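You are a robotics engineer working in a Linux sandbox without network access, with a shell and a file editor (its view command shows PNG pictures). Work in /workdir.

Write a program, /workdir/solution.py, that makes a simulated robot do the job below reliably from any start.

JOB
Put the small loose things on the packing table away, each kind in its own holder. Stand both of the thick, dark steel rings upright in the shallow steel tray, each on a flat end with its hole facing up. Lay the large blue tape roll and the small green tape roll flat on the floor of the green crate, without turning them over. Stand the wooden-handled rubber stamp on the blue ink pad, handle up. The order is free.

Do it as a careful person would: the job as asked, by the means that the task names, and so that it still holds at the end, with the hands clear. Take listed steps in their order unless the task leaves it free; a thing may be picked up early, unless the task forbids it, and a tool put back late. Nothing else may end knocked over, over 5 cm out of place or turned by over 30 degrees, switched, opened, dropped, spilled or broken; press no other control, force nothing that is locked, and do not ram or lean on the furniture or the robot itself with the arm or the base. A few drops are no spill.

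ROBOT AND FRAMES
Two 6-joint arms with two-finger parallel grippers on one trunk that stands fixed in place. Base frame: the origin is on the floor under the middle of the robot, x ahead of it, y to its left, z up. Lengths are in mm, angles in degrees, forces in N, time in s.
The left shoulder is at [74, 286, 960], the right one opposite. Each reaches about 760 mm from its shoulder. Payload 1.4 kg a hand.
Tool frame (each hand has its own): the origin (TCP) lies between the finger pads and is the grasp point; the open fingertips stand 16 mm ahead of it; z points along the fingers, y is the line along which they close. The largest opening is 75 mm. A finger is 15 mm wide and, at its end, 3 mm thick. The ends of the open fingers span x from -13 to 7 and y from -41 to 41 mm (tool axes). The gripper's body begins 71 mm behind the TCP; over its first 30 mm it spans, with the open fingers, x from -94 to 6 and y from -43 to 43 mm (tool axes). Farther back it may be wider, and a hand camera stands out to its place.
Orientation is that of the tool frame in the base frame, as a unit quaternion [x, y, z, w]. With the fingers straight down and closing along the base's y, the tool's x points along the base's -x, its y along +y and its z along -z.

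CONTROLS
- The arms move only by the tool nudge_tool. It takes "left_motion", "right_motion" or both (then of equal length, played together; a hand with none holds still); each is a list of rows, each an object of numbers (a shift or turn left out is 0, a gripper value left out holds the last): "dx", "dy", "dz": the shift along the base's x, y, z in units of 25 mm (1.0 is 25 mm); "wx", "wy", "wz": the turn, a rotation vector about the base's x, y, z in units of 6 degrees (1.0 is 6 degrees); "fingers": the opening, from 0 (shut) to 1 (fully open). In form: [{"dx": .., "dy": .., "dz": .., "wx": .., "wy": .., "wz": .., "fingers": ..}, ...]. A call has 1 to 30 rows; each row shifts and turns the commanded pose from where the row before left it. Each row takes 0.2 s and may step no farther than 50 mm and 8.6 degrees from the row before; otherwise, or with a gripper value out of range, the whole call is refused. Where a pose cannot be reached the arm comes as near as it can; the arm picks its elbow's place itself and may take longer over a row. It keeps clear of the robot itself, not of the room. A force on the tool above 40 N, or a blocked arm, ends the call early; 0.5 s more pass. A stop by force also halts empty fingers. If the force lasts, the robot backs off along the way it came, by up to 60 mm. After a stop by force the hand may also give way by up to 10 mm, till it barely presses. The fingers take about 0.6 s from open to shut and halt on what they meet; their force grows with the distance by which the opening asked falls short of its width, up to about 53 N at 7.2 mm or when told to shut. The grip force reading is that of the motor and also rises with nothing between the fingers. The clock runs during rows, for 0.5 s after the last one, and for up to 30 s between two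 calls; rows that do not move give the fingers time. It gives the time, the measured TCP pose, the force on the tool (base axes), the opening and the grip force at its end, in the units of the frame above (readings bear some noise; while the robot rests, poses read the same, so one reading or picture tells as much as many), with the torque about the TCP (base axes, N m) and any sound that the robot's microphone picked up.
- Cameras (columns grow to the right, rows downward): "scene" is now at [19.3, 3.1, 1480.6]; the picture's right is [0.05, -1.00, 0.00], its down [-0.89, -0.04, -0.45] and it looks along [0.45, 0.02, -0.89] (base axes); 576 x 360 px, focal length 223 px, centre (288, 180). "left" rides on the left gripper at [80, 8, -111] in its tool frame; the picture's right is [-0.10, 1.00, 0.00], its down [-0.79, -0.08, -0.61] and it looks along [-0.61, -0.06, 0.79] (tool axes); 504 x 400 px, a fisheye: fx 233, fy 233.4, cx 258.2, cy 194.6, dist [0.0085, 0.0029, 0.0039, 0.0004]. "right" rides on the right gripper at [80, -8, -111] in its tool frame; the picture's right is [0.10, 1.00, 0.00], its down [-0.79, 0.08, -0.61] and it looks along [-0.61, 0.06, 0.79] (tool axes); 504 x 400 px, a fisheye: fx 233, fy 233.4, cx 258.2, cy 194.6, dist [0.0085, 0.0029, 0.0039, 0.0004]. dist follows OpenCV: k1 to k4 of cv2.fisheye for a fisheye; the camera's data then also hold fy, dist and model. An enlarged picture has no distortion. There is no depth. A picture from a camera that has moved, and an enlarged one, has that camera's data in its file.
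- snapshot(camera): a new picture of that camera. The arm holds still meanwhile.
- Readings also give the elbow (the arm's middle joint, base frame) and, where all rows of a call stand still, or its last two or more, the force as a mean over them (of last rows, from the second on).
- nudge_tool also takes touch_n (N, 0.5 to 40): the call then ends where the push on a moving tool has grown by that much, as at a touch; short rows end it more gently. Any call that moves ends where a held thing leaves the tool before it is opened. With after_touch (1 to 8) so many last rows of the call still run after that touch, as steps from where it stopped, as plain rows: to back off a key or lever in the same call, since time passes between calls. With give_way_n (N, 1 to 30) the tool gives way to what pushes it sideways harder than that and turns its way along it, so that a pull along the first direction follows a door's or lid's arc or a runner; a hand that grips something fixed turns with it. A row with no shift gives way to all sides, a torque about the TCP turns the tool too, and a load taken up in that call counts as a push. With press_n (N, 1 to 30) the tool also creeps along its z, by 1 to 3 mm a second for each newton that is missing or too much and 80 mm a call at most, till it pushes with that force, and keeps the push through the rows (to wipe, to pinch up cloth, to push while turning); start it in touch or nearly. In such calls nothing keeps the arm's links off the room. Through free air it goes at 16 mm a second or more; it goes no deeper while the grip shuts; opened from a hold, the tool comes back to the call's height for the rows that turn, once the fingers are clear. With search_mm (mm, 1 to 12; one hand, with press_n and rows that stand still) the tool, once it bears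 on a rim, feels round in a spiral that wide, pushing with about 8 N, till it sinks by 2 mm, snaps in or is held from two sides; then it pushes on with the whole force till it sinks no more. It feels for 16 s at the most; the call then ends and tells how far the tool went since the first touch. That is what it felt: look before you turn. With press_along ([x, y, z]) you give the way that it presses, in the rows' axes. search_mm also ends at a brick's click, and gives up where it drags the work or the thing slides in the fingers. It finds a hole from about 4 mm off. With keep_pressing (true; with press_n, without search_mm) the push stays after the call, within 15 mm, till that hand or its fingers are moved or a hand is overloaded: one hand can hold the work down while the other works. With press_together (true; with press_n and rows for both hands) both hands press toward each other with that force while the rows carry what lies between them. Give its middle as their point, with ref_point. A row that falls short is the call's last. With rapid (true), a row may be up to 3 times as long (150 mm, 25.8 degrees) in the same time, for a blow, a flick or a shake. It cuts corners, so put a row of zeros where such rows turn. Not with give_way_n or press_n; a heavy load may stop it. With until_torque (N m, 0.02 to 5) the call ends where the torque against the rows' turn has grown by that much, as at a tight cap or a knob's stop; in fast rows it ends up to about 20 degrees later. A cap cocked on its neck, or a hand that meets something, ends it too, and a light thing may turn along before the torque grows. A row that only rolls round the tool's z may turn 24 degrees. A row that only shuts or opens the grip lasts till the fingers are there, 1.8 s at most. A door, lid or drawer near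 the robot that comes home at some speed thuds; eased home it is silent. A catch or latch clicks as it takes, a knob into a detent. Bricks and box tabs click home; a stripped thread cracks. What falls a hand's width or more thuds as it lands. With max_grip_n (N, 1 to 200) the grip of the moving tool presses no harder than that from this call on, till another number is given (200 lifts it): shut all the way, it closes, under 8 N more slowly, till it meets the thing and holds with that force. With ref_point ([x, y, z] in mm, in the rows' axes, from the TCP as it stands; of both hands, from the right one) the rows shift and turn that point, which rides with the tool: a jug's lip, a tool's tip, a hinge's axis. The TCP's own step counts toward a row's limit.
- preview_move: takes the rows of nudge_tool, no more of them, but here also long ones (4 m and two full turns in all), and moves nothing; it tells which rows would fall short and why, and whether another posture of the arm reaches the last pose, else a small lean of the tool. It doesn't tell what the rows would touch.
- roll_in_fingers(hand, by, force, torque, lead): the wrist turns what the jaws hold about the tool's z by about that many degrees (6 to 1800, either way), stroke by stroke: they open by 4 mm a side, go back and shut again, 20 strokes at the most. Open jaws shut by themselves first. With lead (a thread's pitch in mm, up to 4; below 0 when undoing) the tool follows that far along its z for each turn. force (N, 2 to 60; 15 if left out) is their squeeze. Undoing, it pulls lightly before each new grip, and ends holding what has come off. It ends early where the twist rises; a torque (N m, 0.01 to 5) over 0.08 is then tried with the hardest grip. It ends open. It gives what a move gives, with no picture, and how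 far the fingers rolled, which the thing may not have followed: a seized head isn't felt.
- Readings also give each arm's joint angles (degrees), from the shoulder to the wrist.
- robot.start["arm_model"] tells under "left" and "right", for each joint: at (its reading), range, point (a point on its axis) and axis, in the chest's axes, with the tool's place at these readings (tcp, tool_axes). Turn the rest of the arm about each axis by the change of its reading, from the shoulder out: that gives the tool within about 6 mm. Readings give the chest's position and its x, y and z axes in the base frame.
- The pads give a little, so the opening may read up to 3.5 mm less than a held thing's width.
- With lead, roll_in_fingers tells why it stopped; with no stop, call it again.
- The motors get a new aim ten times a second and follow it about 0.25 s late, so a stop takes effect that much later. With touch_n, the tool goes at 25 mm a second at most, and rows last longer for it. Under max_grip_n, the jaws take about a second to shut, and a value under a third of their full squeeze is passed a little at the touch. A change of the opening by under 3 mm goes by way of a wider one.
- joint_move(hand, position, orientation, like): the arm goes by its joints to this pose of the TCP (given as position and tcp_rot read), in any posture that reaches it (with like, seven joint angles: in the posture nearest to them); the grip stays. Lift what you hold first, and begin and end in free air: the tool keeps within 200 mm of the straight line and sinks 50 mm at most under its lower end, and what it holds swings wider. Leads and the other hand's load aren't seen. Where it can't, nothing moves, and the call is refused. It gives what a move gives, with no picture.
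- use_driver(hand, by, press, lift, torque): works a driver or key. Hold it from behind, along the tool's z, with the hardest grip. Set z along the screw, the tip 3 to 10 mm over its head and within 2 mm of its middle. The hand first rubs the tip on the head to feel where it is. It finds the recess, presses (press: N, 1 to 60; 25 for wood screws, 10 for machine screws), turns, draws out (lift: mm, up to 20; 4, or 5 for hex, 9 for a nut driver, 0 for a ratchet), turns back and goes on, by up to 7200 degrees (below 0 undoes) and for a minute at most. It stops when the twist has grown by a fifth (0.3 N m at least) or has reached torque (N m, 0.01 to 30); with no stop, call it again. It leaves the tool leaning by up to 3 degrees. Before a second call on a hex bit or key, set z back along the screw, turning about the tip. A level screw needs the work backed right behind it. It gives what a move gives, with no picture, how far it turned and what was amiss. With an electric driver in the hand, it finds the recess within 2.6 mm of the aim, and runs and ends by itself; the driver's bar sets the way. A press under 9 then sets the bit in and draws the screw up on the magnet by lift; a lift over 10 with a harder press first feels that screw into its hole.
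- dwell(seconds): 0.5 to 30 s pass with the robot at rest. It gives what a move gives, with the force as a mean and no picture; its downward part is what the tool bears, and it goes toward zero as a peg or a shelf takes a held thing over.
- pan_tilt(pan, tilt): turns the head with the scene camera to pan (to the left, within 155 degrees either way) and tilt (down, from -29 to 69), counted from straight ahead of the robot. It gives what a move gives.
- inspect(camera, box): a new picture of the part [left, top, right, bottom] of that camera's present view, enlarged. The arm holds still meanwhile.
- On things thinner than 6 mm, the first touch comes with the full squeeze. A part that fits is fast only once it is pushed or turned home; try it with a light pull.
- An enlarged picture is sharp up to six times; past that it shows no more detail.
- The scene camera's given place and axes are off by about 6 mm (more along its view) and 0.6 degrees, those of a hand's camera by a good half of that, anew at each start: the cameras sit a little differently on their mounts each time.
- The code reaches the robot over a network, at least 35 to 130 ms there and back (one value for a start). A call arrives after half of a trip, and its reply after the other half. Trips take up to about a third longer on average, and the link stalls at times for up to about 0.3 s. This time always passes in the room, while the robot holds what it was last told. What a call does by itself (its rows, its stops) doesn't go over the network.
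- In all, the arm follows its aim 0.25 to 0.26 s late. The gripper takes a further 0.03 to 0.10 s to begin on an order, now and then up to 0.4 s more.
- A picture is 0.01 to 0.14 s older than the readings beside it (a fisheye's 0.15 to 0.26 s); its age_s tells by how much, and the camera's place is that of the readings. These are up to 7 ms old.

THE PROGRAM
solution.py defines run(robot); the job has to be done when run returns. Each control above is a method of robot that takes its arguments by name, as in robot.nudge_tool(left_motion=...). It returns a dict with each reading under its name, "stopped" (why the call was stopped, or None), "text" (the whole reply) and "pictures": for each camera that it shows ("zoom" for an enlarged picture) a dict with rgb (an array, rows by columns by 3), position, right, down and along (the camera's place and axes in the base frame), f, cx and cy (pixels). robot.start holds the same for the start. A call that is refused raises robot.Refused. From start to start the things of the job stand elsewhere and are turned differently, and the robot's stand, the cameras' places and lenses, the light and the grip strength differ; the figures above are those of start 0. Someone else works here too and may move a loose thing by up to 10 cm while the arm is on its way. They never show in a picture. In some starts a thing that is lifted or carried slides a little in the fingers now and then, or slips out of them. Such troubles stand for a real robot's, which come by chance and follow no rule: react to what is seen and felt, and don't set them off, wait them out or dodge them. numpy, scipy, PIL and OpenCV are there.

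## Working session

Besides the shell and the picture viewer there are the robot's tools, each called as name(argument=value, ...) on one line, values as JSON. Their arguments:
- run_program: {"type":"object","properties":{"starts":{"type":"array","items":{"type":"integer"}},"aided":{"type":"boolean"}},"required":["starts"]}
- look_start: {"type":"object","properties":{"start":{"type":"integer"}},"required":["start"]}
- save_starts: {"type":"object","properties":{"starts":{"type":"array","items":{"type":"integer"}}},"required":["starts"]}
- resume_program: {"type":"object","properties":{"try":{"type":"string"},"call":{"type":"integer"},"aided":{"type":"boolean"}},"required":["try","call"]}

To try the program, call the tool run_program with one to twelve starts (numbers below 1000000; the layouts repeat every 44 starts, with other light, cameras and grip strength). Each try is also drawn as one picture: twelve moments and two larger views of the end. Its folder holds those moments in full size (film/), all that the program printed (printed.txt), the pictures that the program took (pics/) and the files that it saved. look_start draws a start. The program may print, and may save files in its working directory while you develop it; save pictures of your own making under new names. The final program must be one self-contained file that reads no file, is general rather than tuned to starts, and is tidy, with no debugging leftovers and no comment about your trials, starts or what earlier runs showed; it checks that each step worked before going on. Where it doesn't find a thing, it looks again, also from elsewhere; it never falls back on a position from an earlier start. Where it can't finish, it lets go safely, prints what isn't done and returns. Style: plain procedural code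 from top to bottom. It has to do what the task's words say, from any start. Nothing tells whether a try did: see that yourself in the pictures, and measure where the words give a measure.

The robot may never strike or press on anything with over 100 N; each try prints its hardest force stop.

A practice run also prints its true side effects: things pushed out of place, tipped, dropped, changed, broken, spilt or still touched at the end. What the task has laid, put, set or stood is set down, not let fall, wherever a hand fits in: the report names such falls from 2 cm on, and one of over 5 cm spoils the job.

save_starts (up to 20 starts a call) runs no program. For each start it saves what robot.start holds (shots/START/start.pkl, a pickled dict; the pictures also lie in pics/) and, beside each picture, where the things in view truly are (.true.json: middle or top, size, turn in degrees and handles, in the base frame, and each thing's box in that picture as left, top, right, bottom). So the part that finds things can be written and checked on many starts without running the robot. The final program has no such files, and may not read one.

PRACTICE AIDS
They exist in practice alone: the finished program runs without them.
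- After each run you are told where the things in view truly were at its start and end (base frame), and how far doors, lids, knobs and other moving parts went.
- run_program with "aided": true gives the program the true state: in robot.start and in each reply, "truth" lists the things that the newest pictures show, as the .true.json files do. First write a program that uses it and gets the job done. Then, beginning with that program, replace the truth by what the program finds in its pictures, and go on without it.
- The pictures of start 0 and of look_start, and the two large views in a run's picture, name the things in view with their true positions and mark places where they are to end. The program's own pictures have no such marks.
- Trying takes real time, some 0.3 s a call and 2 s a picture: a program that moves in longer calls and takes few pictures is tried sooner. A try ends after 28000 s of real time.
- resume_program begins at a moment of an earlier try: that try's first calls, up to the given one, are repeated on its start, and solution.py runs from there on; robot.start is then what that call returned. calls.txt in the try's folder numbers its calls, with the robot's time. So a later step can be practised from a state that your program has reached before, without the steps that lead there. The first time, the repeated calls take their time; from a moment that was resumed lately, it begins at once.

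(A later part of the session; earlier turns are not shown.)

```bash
        for thing, result in zip(things, fitted):
            if result['match'] > GOOD_MATCH:
                thing.update(result, pose=rest_pose(thing['kind'], result['pose'], things))
    view['pose'] = camera_of(arm['errors'])
    if arm['held'] is not None:
        arm['held']['pose'] = hand_pose(arm) @ arm['hold']
    log(cell, 'look', len(cell['log']) - 1, arm['name'], hand_pose(arm)[:3, 3], 'corr', untwist(between(before, hand_pose(arm))), ' '.join(f"{t['kind'][:2]}{t['share']:.1f}/{t['match']:.1f}" for t in things if t['share'] > .1))  #DBG
    overlay(cell, view)  #DBG
    return view


def head_view(cell):
    """Two enlarged head pictures, joined into one view of the whole table."""
    robot = cell['robot']
    take_readings(cell, robot.pan_tilt(pan=0, tilt=55))
    lens = robot.start['pictures']['scene']
    focal, x, y = lens['f'], lens['cx'], lens['cy']
    left, right = (robot.inspect(camera='scene', box=[x + focal * edge, y - 0.42 * focal,
                                                      x + focal * (edge + 1.344), y + 0.42 * focal]
                                 )['pictures']['zoom'] for edge in (-0.87, -0.474))
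    height, width, _ = left['rgb'].shape
    offset = np.array([[1, 0, left['cx'] - right['cx']], [0, 1, left['cy'] - right['cy']]])
    rgb = cv2.warpAffine(right['rgb'], offset, (int(width + offset[0, 2]), height), flags=cv2.INTER_CUBIC)
    rgb[:, :width - 4] = left['rgb'][:, :width - 4]
    record(cell, None, dict(left, rgb=rgb))  #DBG
    return make_view(dict(left, rgb=rgb), picture_pose(left) @ cell['head_error'])


def survey(cell):
    """Park the arms and map the table from the head; things hidden from it stay on the map."""
    for arm in cell['arms']:
        park(cell, arm)
    view = head_view(cell)
    if cell['things']:
        change, _, fitted = fit(view, spread(3, 3, 3, 0.3, 0.3, 0.3), cell['things'],
                                [STANDING] * len(cell['things']))
        view['pose'] = view['pose'] @ twist(change)
        for thing, result in zip(cell['things'], fitted):
            thing.update(share=result['share'], match=result['match'])
        cell['things'] = [thing for thing in cell['things'] if not is_missing(thing)]
    known = len(cell['things'])
    for kind in ('crate', 'pad', 'tray', 'blue', 'green', 'stamp', 'bush', 'bush'):
        if len(of_kind(cell, kind)) < (2 if kind == 'bush' else 1):
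            found = detect(view, kind, np.array([560, 0, TABLE]), (300, 520), cell['things'])
            cell['things'] += [found] if found else []
    if cell['things'] and not known:
        change, _, fitted = fit(view, spread(6, 6, 8, 0.6, 0.6, 0.6), cell['things'],
                                [ROUGHLY_PLACED] * len(cell['things']))
        cell['things'], cell['head_error'] = fitted, cell['head_error'] @ twist(change)
        view['pose'] = view['pose'] @ twist(change)  #DBG
    for thing in cell['things']:
        thing['pose'] = rest_pose(thing['kind'], thing['pose'], cell['things'])
    log(cell, 'survey', len(cell['log']) - 1, ' '.join(f"{t['kind'][:2]}{t['pose'][:2, 3]}{t['share']:.1f}/{t['match']:.1f}" for t in cell['things']))  #DBG
    overlay(cell, view)  #DBG


def of_kind(cell, *kinds):
    return [thing for kind in kinds for thing in cell['things'] if thing['kind'] == kind]


EOF
cat > d_plan.py <<'EOF'
# ---------------------------------------------------------------- planning

# The opening for taking each kind of thing, the width it then holds, and the opening to let go.
OPENINGS = {'bush': (75, 48, 64), 'blue': (48, 19, 34), 'green': (75, 62, 74),
            'stamp': (70, 31, 60), 'crate': (52, 18, 44)}
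EASY = 14


def clearance(balls, poses, obstacles):
    """For each hand pose, the least gap between the balls and the obstacles, up to 40."""
    points = apply(poses, balls[:, :3])
    radii = np.broadcast_to(balls[:, 3], points.shape[:-1])
    bottoms = points[..., 2] - radii
    gaps = np.where(balls[:, 2] < -50, np.minimum(bottoms - TABLE, 40), 40)
    for thing in obstacles:
        half_length, _, _, height = SHAPES[thing['kind']]
        near = ((bottoms < thing['pose'][2, 3] + height + 40)
                & (distance(poses, thing['pose']) < half_length + 320)[..., None])
        gaps[near] = np.minimum(gaps[near], surface_gap(thing, points[near]) - radii[near])
    return gaps.min(-1)


def pose_costs(arm, poses, opening, obstacles):
    """How awkward each hand pose is; infinite where it is out of reach or would collide."""
    joints, reach, play = solve(arm, poses)
    fits = (reach > 4) & (play > 3)
    joints, reach, play, costs = joints[fits], reach[fits], play[fits], np.full(fits.shape, np.inf)
    column = {'kind': 'bush', 'pose': shift(*arm['base'])}
    balls = hand_balls(arm, opening)
    gap = clearance(balls, poses[fits], obstacles)
    inward = footprint_gap('bush', localise(column['pose'], apply(poses[fits], balls[-1:, :3])))[:, 0]
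    costs[fits] = (np.where((gap > 5) & (inward > 90), np.maximum(0, 24 - gap) ** 2 / 24, np.inf)
                   + np.maximum(0, 24 - reach) ** 2 / 50 + np.maximum(0, 12 - play) ** 2 / 15
                   + 0.01 * abs(joints[:, 5]) + 0.02 * abs(joints[:, 4] - 90))
    return costs


def tilted_hand(tilts, touch):
    """Hand poses, tilted towards +x, that bring the tool point touch to the origin."""
    return turn('y', -np.asarray(tilts)) @ FINGERS_DOWN @ shift(*-np.array(touch))


def grips_for(kind):
    """The ways to hold a thing, as hand poses in its frame, with a cost for each."""
    if kind == 'crate':
        along = [turn('z', side) @ shift(x, 94, 119) for side in (0, 180) for x in range(-105, 106, 21)]
        across = [turn('z', side) @ shift(x, 141, 119) for side in (90, 270) for x in range(-56, 57, 14)]
        hands = turn('z', [0, 180])[:, None] @ tilted_hand(range(0, 51, 10), (-2, 0, 4))
        grips = (np.array(along + across)[:, None, None] @ hands).reshape(-1, 4, 4)
    elif kind == 'stamp':
        hands = tilted_hand(range(10, 66, 5), (-3, 0, -2))
        grips = (shift(z=61.5) @ turn('z', range(0, 180, 15))[:, None] @ hands).reshape(-1, 4, 4)
    else:
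        tilts = np.arange(-15, 51, 5)
        heights = 4 + 8 * np.cos(np.radians(tilts)) + 6 * abs(np.sin(np.radians(tilts)))
        grips = shift(z=heights) @ tilted_hand(tilts, (-2, 0, 8))
        if kind == 'blue':
            grips = np.concatenate([shift(y=47) @ grips, shift(y=-47) @ grips])
    return grips, 0.04 * abs(np.degrees(np.arccos(-grips[:, 2, 2])) - 15)


def symmetries(kind):
    return turn('z', range(0, 360, 10) if kind in RINGS else (0, 180))


def grip_costs(arm, kind, poses, grips, opening, obstacles):
    """Cost and best turn of each grip (rows) on a thing at each of the poses (columns)."""
    turns = symmetries(kind)
    costs = np.array([pose_costs(arm, poses[:, None] @ turns @ grip, opening, obstacles)
                      for grip in grips])
    return costs.min(-1), turns[costs.argmin(-1)]


def room_for(kind, poses, obstacles):
    """The level gap between a thing at each of the poses and the nearest obstacle."""
    points = apply(poses, slab(*SHAPES[kind][:3], 0))
    gaps = [footprint_gap(other['kind'], localise(other['pose'], points)).min(-1) for other in obstacles]
    return np.min(gaps + [np.full(len(poses), 99.0)], 0)


def holder_places(kind, holder, obstacles):
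    """Free places for a thing on its holder's floor, in the holder's frame, with their costs."""
    middle, half_length, half_width, height = FLOORS[holder['kind']]
    if kind == 'stamp':
        turns = np.array([0, -8, 8, -16, 16])
        return shift(0, middle, height) @ turn('z', turns), abs(turns) / 4
    x, y = np.array([half_length, half_width]) - SHAPES[kind][0] - 9
    spots = grid(np.linspace(-x, x, 9), np.linspace(-y, y, 5 if y > 22 else 3))
    places = shift(*spots.T, height)
    poses = holder['pose'] @ places
    gaps = np.minimum(floor_gap(holder, poses[:, :3, 3]) - SHAPES[kind][0],
                      room_for(kind, poses, [other for other in obstacles if other is not holder]))
    return places[gaps > 8], np.maximum(0, 20 - gaps[gaps > 8]) ** 2 / 40


def set_down_costs(cell, kind, poses, obstacles):
    """The cost of setting a thing down, by arm, grip and pose."""
    grips, extra = grips_for(kind)
    return np.array([grip_costs(arm, kind, poses, grips, OPENINGS[kind][2], obstacles)[0]
                     for arm in cell['arms']]) + extra[:, None]


def pick_up_costs(cell, kind, poses, obstacles, useful):
    """The cost of picking a thing up, by arm, grip and pose; only useful grips are tried."""
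    grips = grips_for(kind)[0]
    costs = np.full(useful.shape + (len(poses),), np.inf)
    for index, arm in enumerate(cell['arms']):
        if useful[index].any():
            costs[index, useful[index]] = grip_costs(arm, kind, poses, grips[useful[index]],
                                                     OPENINGS[kind][0], obstacles)[0]
    return costs


def holder_goal(cell, kind, holder, obstacles, later=()):
    """Where a thing may go in its holder, leaving room for those that come later."""
    places, costs = holder_places(kind, holder, obstacles)
    for other in later:
        theirs, their_costs = holder_places(other['kind'], holder, obstacles)
        if len(theirs) and len(places):
            their_costs = their_costs + set_down_costs(
                cell, other['kind'], holder['pose'] @ theirs, obstacles).min((0, 1))
            gaps = distance(places[:, None], theirs) - SHAPES[kind][0] - SHAPES[other['kind']][0]
            crowding = np.where(gaps > 14, np.maximum(0, 34 - gaps) ** 2 / 80, np.inf)
            costs = costs + np.minimum((their_costs + crowding).min(1), 60)
    return {'holder': holder, 'places': places, 'costs': costs}


def goal_poses(goal):
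    return goal['places'] if goal['holder'] is None else goal['holder']['pose'] @ goal['places']


def goal_costs(cell, kind, goal, obstacles):
    """The least cost of reaching the goal, by arm and grip."""
    if not len(goal['places']):
        return np.full((2, len(grips_for(kind)[0])), np.inf)
    return (set_down_costs(cell, kind, goal_poses(goal), obstacles) + goal['costs']).min(-1)


def on_table(cell, points, margin):
    """Whether points lie over the part of the table on which things were first seen."""
    inside = [cv2.pointPolygonTest(cell['table'], (float(x), float(y)), True)
              for x, y, _ in points.reshape(-1, 3)]
    return np.reshape(inside, points.shape[:-1]) > margin


def table_goal(cell, thing, obstacles, onward=None):
    """Free places on the table; with onward costs, those from which the thing can go on."""
    kind = thing['kind']
    places = shift(*grid(np.arange(240, 700, 30), np.arange(-480, 481, 30)).T, TABLE)
    if kind == 'stamp':
        places = (places[::2, None] @ turn('z', (0, 60, 120))).reshape(-1, 4, 4)
    room = room_for(kind, places, obstacles)
    free = (room > 20) & on_table(cell, places[:, :3, 3], min(SHAPES[kind][0], 35) - 12)
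    places, costs = places[free], np.maximum(0, 45 - room[free]) / 8
    costs = costs + distance(places, thing['pose']) / 100
    if onward is not None and len(places):
        costs += (pick_up_costs(cell, kind, places, obstacles, np.isfinite(onward))
                  + onward[..., None]).min((0, 1))
    best = np.argsort(costs)[:min(40, np.isfinite(costs).sum())]
    return {'holder': None, 'places': places[best], 'costs': costs[best]}


def choose_grip(cell, thing, onward, obstacles):
    """The cheapest arm and grip, given what each costs further on."""
    kind = thing['kind']
    costs = onward + pick_up_costs(cell, kind, thing['pose'][None], obstacles, np.isfinite(onward))[..., 0]
    side, index = np.unravel_index(costs.argmin(), costs.shape)
    arm, grip = cell['arms'][side], grips_for(kind)[0][index]
    turned = grip_costs(arm, kind, thing['pose'][None], [grip], OPENINGS[kind][0], obstacles)[1][0, 0]
    return costs.min(), arm, turned @ grip


def crate_way(start, end):
    """The crate's poses on a straight slide."""
    change = untwist(between(start, end))
    count = int(np.linalg.norm(change[:3]) / 20) + 2
    return np.array([start @ twist(share * change) for share in np.linspace(0, 1, count)])


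def choose_crate_grip(cell, way, obstacles):
    """The cheapest arm and grip on the crate's rim for sliding it along a way."""
    grips, extra = grips_for('crate')
    costs = np.array([np.max([pose_costs(arm, pose @ grips, OPENINGS['crate'][0],
                                         obstacles + [{'kind': 'crate', 'pose': pose}])
                              for pose in way[[0, len(way) // 2, -1]]], 0) for arm in cell['arms']])
    pull = unit(localise(way[0], way[-1][:3, 3]))
    costs += extra + abs(np.cross(grips[:, :3, 3], pull)[:, 2]) / 30
    side, index = np.unravel_index(costs.argmin(), costs.shape)
    return costs.min(), cell['arms'][side], grips[index]


def packing_cost(cell, tapes, crate, obstacles):
    goal = holder_goal(cell, tapes[0]['kind'], crate, obstacles + [crate], tapes[1:])
    return goal_costs(cell, tapes[0]['kind'], goal, obstacles + [crate]).min() / len(tapes)


def choose_station(cell, tapes, crate):
    """Where the crate should stand, so that a hand can lay the tapes on its floor."""
    inside = contents(cell, crate)
    obstacles = others_than(cell, crate, *tapes, *inside)
    best, best_cost = crate['pose'], packing_cost(cell, tapes, crate, obstacles + inside)
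    log(cell, 'station in place', best_cost)  #DBG
    towards = [np.arctan2(*(arm['base'] - crate['pose'][:3, 3])[1::-1]) for arm in cell['arms']]
    for length in range(30, 271, 30):
        slide_cost = 3 + length / 60
        if best_cost < max(slide_cost + 4, 9):
            break
        for angle in np.unique(np.round(np.add.outer(towards, (-0.45, 0, 0.45)) % (2 * np.pi), 2)):
            move = shift(length * np.cos(angle), length * np.sin(angle))
            way = crate_way(crate['pose'], move @ crate['pose'])
            if (any(room_for(other['kind'], other['pose'][None], [dict(crate, pose=pose)]) < min(
                    12, room_for(other['kind'], other['pose'][None], [crate]) - 1)
                    for other in obstacles for pose in way)
                    or not on_table(cell, apply(way[-1], slab(142, 95, 14, 0)), -45).all()):
                continue
            moved = [dict(thing, pose=move @ thing['pose']) for thing in inside]
            cost = slide_cost + packing_cost(cell, tapes, dict(crate, pose=way[-1]), obstacles + moved)
            if cost < best_cost:
                cost += max(0, choose_crate_grip(cell, way, obstacles)[0] - 6)
            if cost < best_cost:
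                best, best_cost = way[-1], cost
    log(cell, 'station', (best - crate['pose'])[:2, 3], best_cost)  #DBG
    return best


def raised(arm, pose, heights):
    """Joint readings above a pose, with the hand tilted outward where the reach needs it."""
    _, reach, play = solve(arm, pose)
    sideways = unit(np.cross(pose[:3, 3] - arm['base'], [0, 0, 1]))
    tilts = spin(np.multiply.outer(np.arange(0, 60, 1.5), sideways))
    poses = (shift(*pose[:3, 3]) @ shift(z=np.asarray(heights, float)))[:, None] @ tilts
    joints, reaches, plays = solve(arm, poses @ shift(*-pose[:3, 3]) @ pose)
    shortfall = np.maximum(0, np.clip(reach, 1, 6) - reaches) + np.maximum(0, np.clip(play, 1, 3) - plays)
    return joints[np.arange(len(joints)), (shortfall > 0.01).choose([0, 1 + shortfall]).argmin(1)]


def steps_between(start, end):
    return np.linspace(start, end, int(abs(end - start) / 20) + 2)


def route(cell, arm, pose, height):
    """A path up, across at the lowest safe level, and down to the height above the pose."""
    here = hand_pose(arm)
    balls = np.vstack([hand_balls(arm, max(arm['opening'], 40)), load_balls(arm)])
    obstacles = others_than(cell, arm['held'])
    for level in np.arange(TABLE + 80, TABLE + 400, 20):
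        up = raised(arm, here, steps_between(0, max(0, level - here[2, 3])))[1:]
        down = raised(arm, pose, steps_between(max(height, level - pose[2, 3]), height))
        across = shift(*arm['errors'][6:9]) @ forward(arm, np.linspace(up[-1], down[0], 40) + arm['errors'][:6])
        lowest = (apply(across, balls[:, :3])[..., 2] - balls[:, 3])[:, balls[:, 2] > -50].min()
        if clearance(balls, across, obstacles).min() > 24 and lowest > TABLE + 42:
            break
    path = [arm['joints']]
    for joints in np.vstack([up, down]):
        if abs(joints - path[-1]).max() > 0.2:
            path.append(joints)
    return path[1:]


EOF
cat > e_job.py <<'EOF'
# ---------------------------------------------------------------- picking and placing

def park(cell, arm):
    """Take the arm to its own side, out of the head's view and the other arm's way."""
    if not arm['parked']:
        pose = shift(180, 600 * arm['side'], 1000) @ turn('z', 68 * arm['side'])
        follow(cell, arm, route(cell, arm, pose @ tilted_hand(10, (0, 0, 0)), 0), 35)
        arm['parked'] = True


def travel(cell, arm, pose, height):
    for other in cell['arms']:
        if other is not arm:
            park(cell, other)
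    follow(cell, arm, route(cell, arm, pose, height), 25 if arm['held'] else 32)


def rise(cell, arm, height):
    follow(cell, arm, raised(arm, hand_pose(arm), steps_between(0, height)[1:]), 14)


def descend(cell, arm, pose, height, free=True):
    """Line up over the pose at the present height, and go straight down to the given one."""
    heights = steps_between(hand_pose(arm)[2, 3] - pose[2, 3], height)
    follow(cell, arm, raised(arm, pose, heights), 12 if height > 0 else 7, free)


def hover_pose(arm, pose, height):
    joints = raised(arm, pose, [height])[0]
    return shift(*arm['errors'][6:9]) @ forward(arm, joints + arm['errors'][:6])


def check_in_place(cell, arm, thing):
    """Look at a thing; it is a setback if it is not where the plan has it."""
    planned = thing['pose']
    look(cell, arm, [thing])
    if is_missing(thing):
        raise Setback('the %s is not to be seen' % NAMES[thing['kind']])
    if distance(planned, thing['pose']) > 18:
        raise Moved('the %s has been moved' % NAMES[thing['kind']])


def grasp(cell, arm, thing, grip):
    """Close the fingers on a thing, looking again on the way down."""
    opening, width, _ = OPENINGS[thing['kind']]
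    log(cell, 'GRASP', thing['kind'], arm['name'], (thing['pose'] @ grip)[:3, 3], solve(arm, thing['pose'] @ grip))  #DBG
    if abs(arm['opening'] - opening) > 3:
        set_fingers(cell, arm, opening)
    travel(cell, arm, thing['pose'] @ grip, 85)
    check_in_place(cell, arm, thing)
    low = {'bush': 36, 'blue': 32, 'green': 26}.get(thing['kind'], 42)
    descend(cell, arm, thing['pose'] @ grip, low)
    check_in_place(cell, arm, thing)
    settle(cell, arm, hover_pose(arm, thing['pose'] @ grip, low), 1.8)
    descend(cell, arm, thing['pose'] @ grip, 0, free=False)
    log(cell, 'down', untwist(between(thing['pose'] @ grip, hand_pose(arm))), arm['force'])  #DBG
    check_in_place(cell, arm, thing)
    error = hand_pose(arm)[:3, 3] - (thing['pose'] @ grip)[:3, 3]
    log(cell, 'error', error)  #DBG
    if error[2] > 9:
        raise Moved('the fingers did not get round the %s' % NAMES[thing['kind']])
    settle(cell, arm, thing['pose'] @ grip, 3)
    set_fingers(cell, arm, 0)
    log(cell, 'width', arm['opening'])  #DBG
    if not width - 7 < arm['opening'] < width + 6:
        set_fingers(cell, arm, opening)
        raise Moved('the fingers did not close on the %s' % NAMES[thing['kind']])


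def pick_up(cell, arm, thing, grip):
    grasp(cell, arm, thing, grip)
    hold = between(hand_pose(arm), thing['pose'])
    hold[1, 3] = np.linalg.inv(grip)[1, 3]
    arm['held'], arm['hold'] = thing, hold
    rise(cell, arm, 50)


def check_hold(cell, arm, wanted=()):
    """Look at the held thing and at what lies below, and note how it sits in the fingers."""
    thing = arm['held']
    view = look(cell, arm, wanted)
    if arm['opening'] < OPENINGS[thing['kind']][1] - 10:
        raise Setback('the %s has slipped out' % NAMES[thing['kind']])
    fitted, = fit(view, FIXED, [thing], [FREE], others_than(cell, thing))[2]
    log(cell, 'hold', arm['opening'], round(fitted['share'], 2), round(fitted['match'], 2), untwist(between(thing['pose'], fitted['pose'])), 'lean', round(lean(fitted['pose']), 1))  #DBG
    if fitted['match'] > 0.6 and fitted['share'] > 0.3:
        thing['pose'] = fitted['pose']
        arm['hold'] = between(hand_pose(arm), fitted['pose'])


def choose_place(cell, arm, goal):
    """The best of the goal's places for the held thing as it sits in the fingers."""
    thing = arm['held']
    costs, turns = grip_costs(arm, thing['kind'], goal_poses(goal), [np.linalg.inv(arm['hold'])],
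                              OPENINGS[thing['kind']][2], others_than(cell, thing))
    best = (costs[0] + goal['costs']).argmin()
    log(cell, 'place', goal['places'][best][:3, 3], costs[0, best], goal['costs'][best])  #DBG
    if np.isinf(costs[0, best]):
        raise Setback('no way to set the %s down there' % NAMES[thing['kind']])
    return dict(goal, places=goal['places'][best] @ turns[0, best])


def set_down(cell, arm, goal):
    """Carry the held thing to the goal, press it lightly onto the floor there, and let go."""
    thing, holder = arm['held'], goal['holder']
    wanted = [holder] if holder else []
    place = choose_place(cell, arm, goal)
    grip = np.linalg.inv(arm['hold'])
    heights = (150, 30) if holder and holder['kind'] == 'crate' else (60, 25)
    travel(cell, arm, goal_poses(place) @ grip, heights[0])
    check_hold(cell, arm, wanted)
    settle(cell, arm, hover_pose(arm, goal_poses(place) @ grip, heights[0]), 3)
    descend(cell, arm, goal_poses(place) @ grip, heights[1])
    check_hold(cell, arm, wanted)
    target = goal_poses(place) @ grip
    target = shift(*(goal_poses(place) - target @ arm['hold'])[:3, 3]) @ target
    settle(cell, arm, hover_pose(arm, target, heights[1]), 2.5)
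    descend(cell, arm, target, -5, free=False)
    log(cell, 'pressed', (hand_pose(arm) - target)[:3, 3], arm['force'], solve(arm, target))  #DBG
    let_go(cell, arm)
    rise(cell, arm, 70)
    look(cell, arm, [thing])
    log(cell, 'set', thing['kind'], between(goal_poses(place), thing['pose'])[:3, 3], thing['share'], thing['match'])  #DBG


def let_go(cell, arm):
    thing, arm['held'] = arm['held'], None
    thing['pose'] = rest_pose(thing['kind'], thing['pose'], cell['things'])
    set_fingers(cell, arm, OPENINGS[thing['kind']][2])


def carry(cell, thing, goal, onward):
    cost, arm, grip = choose_grip(cell, thing, onward, others_than(cell, thing))
    log(cell, 'CARRY', thing['kind'], goal['holder'] and goal['holder']['kind'], cost)  #DBG
    if np.isinf(cost):
        raise Setback('no way to move the %s' % NAMES[thing['kind']])
    pick_up(cell, arm, thing, grip)
    set_down(cell, arm, goal)


def needs_staging(cell, thing, onward, obstacles):
    """Whether a thing has to be moved on the table before it can go to its holder."""
    cost = choose_grip(cell, thing, onward, obstacles)[0]
    return cost > onward.min() + EASY or room_for(thing['kind'], thing['pose'][None], obstacles[-1:]) < -99


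def stage(cell, thing, onward, obstacles):
    goal = table_goal(cell, thing, obstacles, onward)
    carry(cell, thing, goal, goal_costs(cell, thing['kind'], goal, others_than(cell, thing)))


def put_away(cell, thing, holder, later):
    obstacles = others_than(cell, thing)
    goal = holder_goal(cell, thing['kind'], holder, obstacles, later)
    onward = goal_costs(cell, thing['kind'], goal, obstacles)
    if np.isinf(onward.min()):
        raise Setback('no place for the %s is in reach' % NAMES[thing['kind']])
    if choose_grip(cell, thing, onward, obstacles)[0] > onward.min() + EASY + 10 * thing.get('staged', 0):
        thing['staged'] = thing.get('staged', 0) + 1
        stage(cell, thing, onward, obstacles)
    else:
        carry(cell, thing, goal, onward)


def slide_crate(cell, crate, end):
    """Take the crate by its rim and slide it over the table."""
    inside = contents(cell, crate)
    cost, arm, grip = choose_crate_grip(cell, crate_way(crate['pose'], end),
                                        others_than(cell, crate, *inside))
    log(cell, 'SLIDE', crate['pose'][:2, 3], heading(crate['pose']), end[:2, 3], cost, grip[:3, 3])  #DBG
    if np.isinf(cost):
        raise Setback('no way to slide the crate')
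    grasp(cell, arm, crate, grip)
    grip, start = between(crate['pose'], hand_pose(arm)), crate['pose']
    try:
        follow(cell, arm, solve(arm, crate_way(start, end)[1:] @ grip)[0], 10, free=False)
    finally:
        crate['pose'] = rest_pose('crate', hand_pose(arm) @ np.linalg.inv(grip), [])
        for thing in inside:
            thing['pose'] = crate['pose'] @ between(start, thing['pose'])
        log(cell, 'slid', arm['opening'], untwist(between(end @ grip, hand_pose(arm))), arm['force'])  #DBG
        set_fingers(cell, arm, OPENINGS['crate'][2])
    rise(cell, arm, 85)
    look(cell, arm, [crate])
    log(cell, 'crate', untwist(between(end, crate['pose'])))  #DBG


# ---------------------------------------------------------------- the job

def contents(cell, holder):
    return [thing for thing in of_kind(cell, *HOLDERS) if floor_gap(holder, thing['pose'][:3, 3]) > 0]


def is_put_away(cell, thing):
    kind = thing['kind']
    points = apply(thing['pose'], slab(*SHAPES[kind][:3], 0))
    return any(floor_gap(holder, points).min() > -5 for holder in of_kind(cell, HOLDERS[kind]))


def still_out(cell, *kinds):
    return [thing for thing in of_kind(cell, *kinds) if not is_put_away(cell, thing)]


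def crate_is_home(cell):
    return all(distance(crate['pose'], cell['home']) < 22 and abs(
        (heading(crate['pose']) - heading(cell['home']) + 90) % 180 - 90) < 12
               for crate in of_kind(cell, 'crate'))


def bring_crate_near(cell, tapes, crate):
    """Do the next step towards having the crate within reach; False when none is left."""
    if cell['station'] is None:
        cell['station'] = choose_station(cell, tapes, crate)
    if distance(crate['pose'], cell['station']) < 15:
        return False
    way = [dict(crate, pose=pose) for pose in crate_way(crate['pose'], cell['station'])]
    for index, tape in enumerate(tapes):
        obstacles = others_than(cell, crate, tape) + way[-1:]
        onward = goal_costs(cell, tape['kind'], holder_goal(cell, tape['kind'], way[-1], obstacles,
                                                            tapes[:index] + tapes[index + 1:]), obstacles)
        awkward = choose_grip(cell, tape, onward, obstacles)[0] > onward.min() + EASY
        if room_for(tape['kind'], tape['pose'][None], way) < 12 or (awkward and not tape.get('staged')):
            tape['staged'] = 1
            stage(cell, tape, onward, obstacles + way[:-1:3])
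            return True
    end, cell['station'] = cell['station'], None
    slide_crate(cell, crate, end)
    return True


def next_step(cell):
    """Do the next piece of the job; False when there is nothing more that can be done."""
    for kinds in (('stamp',), ('bush',), ('blue', 'green')):
        things = [thing for thing in still_out(cell, *kinds) if cell['tries'][thing['kind']] > 0]
        for holder in of_kind(cell, HOLDERS[kinds[0]]) if things else []:
            cell['tries'][things[0]['kind']] -= 1
            if holder['kind'] != 'crate' or not bring_crate_near(cell, things, holder):
                put_away(cell, things[0], holder, things[1:])
            return True
    if not crate_is_home(cell) and cell['tries']['crate'] > 0:
        cell['tries']['crate'] -= 1
        crate, = of_kind(cell, 'crate')
        flip = 180 * round((heading(crate['pose']) - heading(cell['home'])) / 180)
        slide_crate(cell, crate, cell['home'] @ turn('z', flip))
        return True
    return False


def recover(cell):
    """After a setback, put down whatever is still held and lift the hands clear."""
    for arm in cell['arms']:
        thing = arm['held']
        if thing is not None and arm['opening'] < OPENINGS[thing['kind']][1] - 10:
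            let_go(cell, arm)
        elif thing is not None:
            set_down(cell, arm, table_goal(cell, thing, others_than(cell, thing)))
        if not arm['parked']:
            rise(cell, arm, 40)


def run(robot):
    cell = {'robot': robot, 'arms': [new_arm('left', 1), new_arm('right', -1)], 'things': [],
            'head_error': np.eye(4), 'station': None,
            'tries': {'stamp': 6, 'bush': 10, 'blue': 10, 'green': 8, 'crate': 4}}
    cell['log'] = []  #DBG
    try: job(cell)  #DBG
    finally: pickle.dump(cell['log'], open('log.pkl', 'wb'))  #DBG
def job(cell):  #DBG
    robot = cell['robot']  #DBG
    take_readings(cell, robot.start)
    for arm in cell['arms']:
        arm['aim'] = arm['joints']
    for arm in sorted(cell['arms'], key=lambda arm: arm['joints'][0]):
        find_camera_seat(cell, arm)
        park(cell, arm)
    survey(cell)
    corners = [apply(thing['pose'], slab(*SHAPES[thing['kind']][:3], 0)) for thing in cell['things']]
    cell['table'] = cv2.convexHull(np.vstack(corners)[:, :2].astype(np.float32))
    cell['home'] = of_kind(cell, 'crate')[0]['pose']
    for _ in range(3):
        working = True
        while working:
            try:
                working = next_step(cell)
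            except Moved as setback:
                print('Setback:', setback)
                recover(cell)
            except Setback as setback:
                print('Setback:', setback)
                recover(cell)
                survey(cell)
        survey(cell)
        if not still_out(cell, *HOLDERS):
            break
    print('Still out:', [thing['kind'] for thing in still_out(cell, *HOLDERS)], len(cell['things']))


class Moved(Setback):
    """The thing is somewhere else than was planned for."""


def log(cell, *words):  #DBG
    open('trace.txt', 'a').write(' '.join(str(round(w, 2) if isinstance(w, float) else w) for w in (cell.get('t', 0), *words)) + '\n')  #DBG
def record(cell, arm, picture):  #DBG
    import copy  #DBG
    cell['log'].append(copy.deepcopy(dict(arm=arm, picture=picture, things=cell['things'], head_error=cell['head_error'])))  #DBG
def overlay(cell, view):  #DBG
    import copy  #DBG
    cell['log'][-1].update(copy.deepcopy(dict(after=cell['things'], pose=view['pose'], blind=view['blind'])))  #DBG
EOF
cd /workdir && cat > build.py <<'EOF'
import glob,sys,re
s=''.join(open(f).read() for f in sorted(glob.glob('/workdir/src/?_*.py')))
if 'final' in sys.argv: s=''.join(l for l in s.splitlines(True) if '#DBG' not in l).rstrip()+'\n'
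open('/workdir/solution.py','w').write(s);print(len(s.splitlines()),'lines')
EOF
python3 build.py && cat > t7.py <<'EOF'
import sys
exec(open('solution.py').read());exec(open('dv.py').read())
def log(cell,*w): print('    ',*w)
def layout(s):
    tr=[]
    for c in ['scene','left','right']: tr+=json.load(open(f'/workdir/shots/{s}/pics/000_{c}.true.json'))['things']
    for f in glob.glob(f'/workdir/runs/0[01][17]_start{s+44}/log.pkl'):
        for l in pickle.load(open(f,'rb')):
            t=l['truth']
            if t: tr+=t['things'] if isinstance(t,dict) else t
    return truth_things(tr)
def mk(s):
    cell=dict(arms=[new_arm('left',1),new_arm('right',-1)],things=layout(s),station=None,tries={'stamp':6,'bush':10,'blue':10,'green':8,'crate':4})
    corners=[apply(t['pose'],slab(*SHAPES[t['kind']][:3],0)) for t in cell['things']]
    cell['table']=cv2.convexHull(np.vstack(corners)[:,:2].astype(np.float32));cell['home']=of_kind(cell,'crate')[0]['pose'];return cell
OUT=[]
def log(cell,*w):
    if w[0] in('station in place',): OUT.append(f'[{w[1]:.0f}]')
def tl(g): return np.degrees(np.arccos(-g[2,2]))*np.sign(g[2,0] or 1)
def pick_up(cell,arm,thing,grip): arm['held'],arm['hold']=thing,np.linalg.inv(grip);cell['c']=pose_costs(arm,(thing['pose']@grip)[None],OPENINGS[thing['kind']][0],others_than(cell,thing))[0]
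def set_down(cell,arm,goal):
    p=choose_place(cell,arm,goal);t=arm['held'];t['pose']=goal_poses(p);arm['held']=None;g=np.linalg.inv(arm['hold'])
    H=t['pose']@g;c=clearance(hand_balls(arm,OPENINGS[t['kind']][2]),H[None],others_than(cell,t))[0]
    OUT.append(f"{t['kind'][:2]}{'' if goal['holder'] else '>T'}:{arm['name'][0]}{tl(g):.0f} p{cell['c']:.0f} g{c:.0f} r{solve(arm,H)[1]:.0f}")
def slide_crate(cell,crate,end):
    inside=contents(cell,crate);cost,arm,grip=choose_crate_grip(cell,crate_way(crate['pose'],end),others_than(cell,crate,*inside))
    OUT.append(f"SL{distance(crate['pose'],end):.0f}:{arm['name'][0]}{tl(grip):.0f} c{cost:.0f}")
    for t in inside: t['pose']=end@between(crate['pose'],t['pose'])
    crate['pose']=end
if __name__=='__main__':
  for s in eval(sys.argv[1]):
    cell=mk(s);OUT.clear();t0=time.process_time()
    try:
        while next_step(cell): pass
    except Setback as e: OUT.append('FAIL '+str(e))
    print(s,' | '.join(OUT),f'{time.process_time()-t0:.0f}s',flush=True)
EOF
export OMP_NUM_THREADS=1; (timeout 550 python3 t7.py "range(0,20,2)" > tmp/o1.txt 2>&1 & timeout 550 python3 t7.py "range(1,20,2)" > tmp/o2.txt 2>&1; wait); cat tmp/o1.txt tmp/o2.txt
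```

```text
1375 lines
0 st:l-45 p0 g40 r33 | bu:r-30 p0 g22 r26 | bu:r-45 p1 g15 r20 | [inf] | bl>T:r-15 p0 g40 r166 | gr>T:r-15 p0 g40 r68 | SL120:r-30 c2 | [4] | bl:r10 p0 g18 r36 | gr:r5 p1 g21 r19 | SL120:r-30 c2 6s
2 st:l-15 p1 g40 r22 | bu:r-20 p0 g19 r30 | bu:r-15 p0 g21 r99 | [5] | bl:r15 p0 g14 r24 | gr:r15 p1 g22 r20 1s
4 st:l-65 p7 g26 r7 | bu:r-40 p0 g23 r39 | bu:r-45 p0 g11 r50 | [inf] | bl>T:r-15 p0 g40 r108 | SL210:r-40 c5 | [5] | bl:r-5 p0 g15 r28 | gr:r-25 p0 g22 r28 | SL210:r-40 c5 6s
6 st:l-25 p1 g40 r37 | bu:r-20 p0 g22 r23 | bu:r-35 p1 g21 r26 | [inf] | bl>T:r-15 p0 g40 r252 | SL120:r-30 c2 | [4] | bl:r10 p0 g18 r26 | gr>T:l-25 p0 g29 r24 | gr:r0 p0 g20 r31 | SL120:r-30 c2 7s
8 st:l-25 p1 g40 r37 | bu:r-25 p0 g22 r39 | bu:r-40 p0 g19 r27 | [inf] | gr>T:l-30 p0 g40 r28 | SL180:l-40 c4 | [4] | bl:l-5 p1 g15 r29 | gr:l-35 p0 g22 r50 | SL180:l-40 c4 7s
10 st:l-15 p1 g40 r84 | bu:r-15 p0 g25 r82 | bu:r-15 p0 g23 r27 | [inf] | bl>T:r15 p0 g40 r135 | SL120:r-20 c2 | [4] | bl:r10 p0 g18 r32 | gr:r5 p0 g21 r26 | SL120:r-20 c2 7s
12 st:l-30 p1 g32 r35 | bu:r-15 p0 g23 r48 | bu:r-40 p1 g18 r170 | [12] | SL60:l-20 c2 | [5] | bl:r-45 p0 g16 r30 | gr:l-35 p1 g22 r14 | SL60:l-20 c2 4s
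14 st:l-60 p1 g39 r11 | bu:r-40 p0 g23 r27 | bu:r-45 p0 g11 r15 | [inf] | bl>T:r-15 p0 g40 r108 | SL210:r-50 c6 | [6] | bl:r-45 p0 g16 r50 | gr>T:r-45 p1 g25 r232 | gr:r0 p0 g20 r32 | SL210:r-50 c6 6s
16 st:l-45 p1 g40 r25 | bu:r-35 p0 g24 r27 | bu:r-40 p1 g11 r23 | [inf] | bl>T:r-15 p0 g26 r137 | SL150:r-40 c3 | [4] | bl:r10 p0 g18 r36 | gr:l-5 p1 g16 r14 | SL150:r-40 c3 6s
18 st:l-20 p1 g40 r40 | bu:r-20 p0 g24 r34 | bu:r-30 p0 g19 r30 | [36] | bl>T:l-15 p0 g31 r155 | SL120:l-30 c4 | [3] | bl:l10 p0 g18 r20 | gr:l15 p3 g22 r10 | SL120:l-30 c4 6s
1 st:l-40 p0 g40 r29 | bu:r-15 p0 g23 r44 | bu:r-30 p0 g22 r33 | [inf] | bl>T:r-15 p0 g40 r230 | gr>T:r-15 p0 g25 r105 | SL120:r-30 c3 | [4] | bl:r10 p0 g18 r37 | gr:r5 p1 g21 r20 | SL120:r-30 c3 6s
3 st:l-15 p1 g40 r44 | bu:r-20 p0 g22 r29 | bu:r-35 p0 g21 r19 | [9] | bl>T:r-15 p0 g29 r185 | SL60:r-10 c2 | [3] | bl:r10 p0 g18 r15 | gr:r-35 p1 g22 r37 | SL60:r-10 c2 4s
5 st:l-15 p0 g40 r40 | bu:r-15 p0 g23 r97 | bu:r-15 p0 g23 r23 | [inf] | bl>T:r-15 p0 g40 r252 | SL150:r-30 c3 | [4] | bl:r10 p0 g18 r49 | gr:r5 p1 g21 r30 | SL150:r-30 c3 7s
7 st:l-15 p0 g40 r135 | bu:r-15 p0 g26 r70 | bu:r-15 p0 g23 r59 | [11] | gr>T:l-25 p0 g40 r263 | SL60:r-20 c2 | [5] | bl:r15 p1 g17 r21 | gr:r-35 p0 g14 r9 | SL60:r-20 c2 5s
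9 st:l-55 p2 g40 r29 | bu:r-25 p0 g25 r23 | bu:r-35 p0 g15 r15 | [13] | bl>T:r15 p0 g27 r70 | gr>T:l-15 p0 g40 r193 | SL90:r-30 c3 | [4] | bl:r10 p0 g18 r21 | gr:r-35 p0 g14 r15 | SL90:r-30 c3 5s
11 st:l-15 p1 g40 r43 | bu:r-20 p0 g22 r29 | bu:r-35 p0 g21 r19 | [8] | bl:l-45 p0 g14 r19 | gr:l-10 p0 g13 r20 1s
13 st:l-15 p0 g40 r31 | bu:r-15 p0 g20 r21 | bu:r-20 p0 g18 r22 | [inf] | bl>T:l-15 p0 g40 r31 | SL150:l-30 c2 | [3] | bl:r10 p1 g18 r14 | gr:l-35 p1 g22 r41 | SL150:l-30 c2 8s
15 st:l-20 p1 g40 r21 | bu:r-20 p0 g22 r24 | bu:r-30 p0 g19 r20 | [inf] | bl>T:r15 p0 g40 r125 | SL240:l-50 c8 | [2] | bl:r10 p1 g18 r25 | gr:r15 p1 g22 r23 | SL240:l-50 c8 7s
17 st:l-15 p1 g40 r81 | bu:r-15 p0 g23 r131 | bu:r-15 p0 g23 r39 | [inf] | bl>T:r15 p0 g40 r166 | SL150:r-30 c3 | [4] | bl:r-5 p0 g15 r30 | gr:r-25 p1 g22 r35 | SL150:r-30 c3 7s
19 st:l-35 p0 g40 r29 | bu:r-25 p0 g22 r24 | bu:r-40 p0 g19 r25 | [40] | bl>T:r-15 p0 g40 r200 | gr>T:l15 p0 g30 r30 | SL120:r-40 c4 | [4] | bl:r15 p0 g22 r23 | gr:l-40 p0 g13 r18 | SL120:r-40 c4 6s
```

run_program(starts=[2,0])

```text
start 2: the program ran to its end; ended at 228 s after 119 calls; force stops 0; side effects: none; picture: runs/012_start2/film.png
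truly, at the start (base frame, mm): steel bush middle [406.0, -426.0, 765.0], turned -162.0 degrees; steel tray top [552.0, -399.0, 753.0], turned 1.0 degrees; steel bush middle [327.0, -303.0, 765.0], turned 118.0 degrees; masking tape middle [361.0, -88.0, 762.0], turned 136.0 degrees; insulating tape middle [462.0, 51.0, 759.0], turned 20.0 degrees; rubber stamp middle [316.0, 150.0, 789.0], turned -123.0 degrees; ink pad top [571.0, 179.0, 764.0], turned 2.0 degrees; bright green crate middle [570.0, -170.0, 815.0], turned -90.0 degrees; ink pad middle [569.0, 215.0, 758.0], turned 2.0 degrees; steel tray middle [552.0, -399.0, 762.0], turned 1.0 degrees
truly, at the end (base frame, mm): steel bush middle [513.0, -399.0, 769.0], turned -167.0 degrees; steel tray top [552.0, -399.0, 753.0], turned 1.0 degrees; steel bush middle [584.0, -397.0, 769.0], turned 115.0 degrees; masking tape middle [570.0, -221.0, 771.0], turned 135.0 degrees; insulating tape middle [573.0, -101.0, 768.0], turned 138.0 degrees; rubber stamp middle [573.0, 179.0, 803.0], turned -177.0 degrees; ink pad top [571.0, 179.0, 764.0], turned 2.0 degrees
Still out: [] 8

start 0: the program ran to its end; ended at 327 s after 175 calls; force stops 0; side effects: none; picture: runs/012_start0/film.png
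truly, at the start (base frame, mm): steel bush middle [554.0, -372.0, 765.0], turned -2.0 degrees; steel tray top [669.0, -397.0, 753.0], turned 96.0 degrees; steel bush middle [424.0, -326.0, 765.0], turned 70.0 degrees; masking tape middle [428.0, -163.0, 762.0], turned -69.0 degrees; bright green crate top [686.0, -141.0, 759.0], turned 168.0 degrees; insulating tape middle [390.0, -43.0, 759.0], turned 171.0 degrees; rubber stamp middle [386.0, 107.0, 789.0], turned -153.0 degrees; ink pad top [686.0, 196.0, 764.0], turned 65.0 degrees
truly, at the end (base frame, mm): steel bush middle [653.0, -368.0, 769.0], turned 4.0 degrees; steel tray top [669.0, -397.0, 753.0], turned 96.0 degrees; steel bush middle [664.0, -446.0, 769.0], turned 76.0 degrees; masking tape middle [719.0, -138.0, 771.0], turned 77.0 degrees; bright green crate top [684.0, -134.0, 759.0], turned 169.0 degrees; rubber stamp middle [697.0, 193.0, 803.0], turned -115.0 degrees; ink pad top [686.0, 196.0, 764.0], turned 65.0 degrees
Still out: [] 8
```

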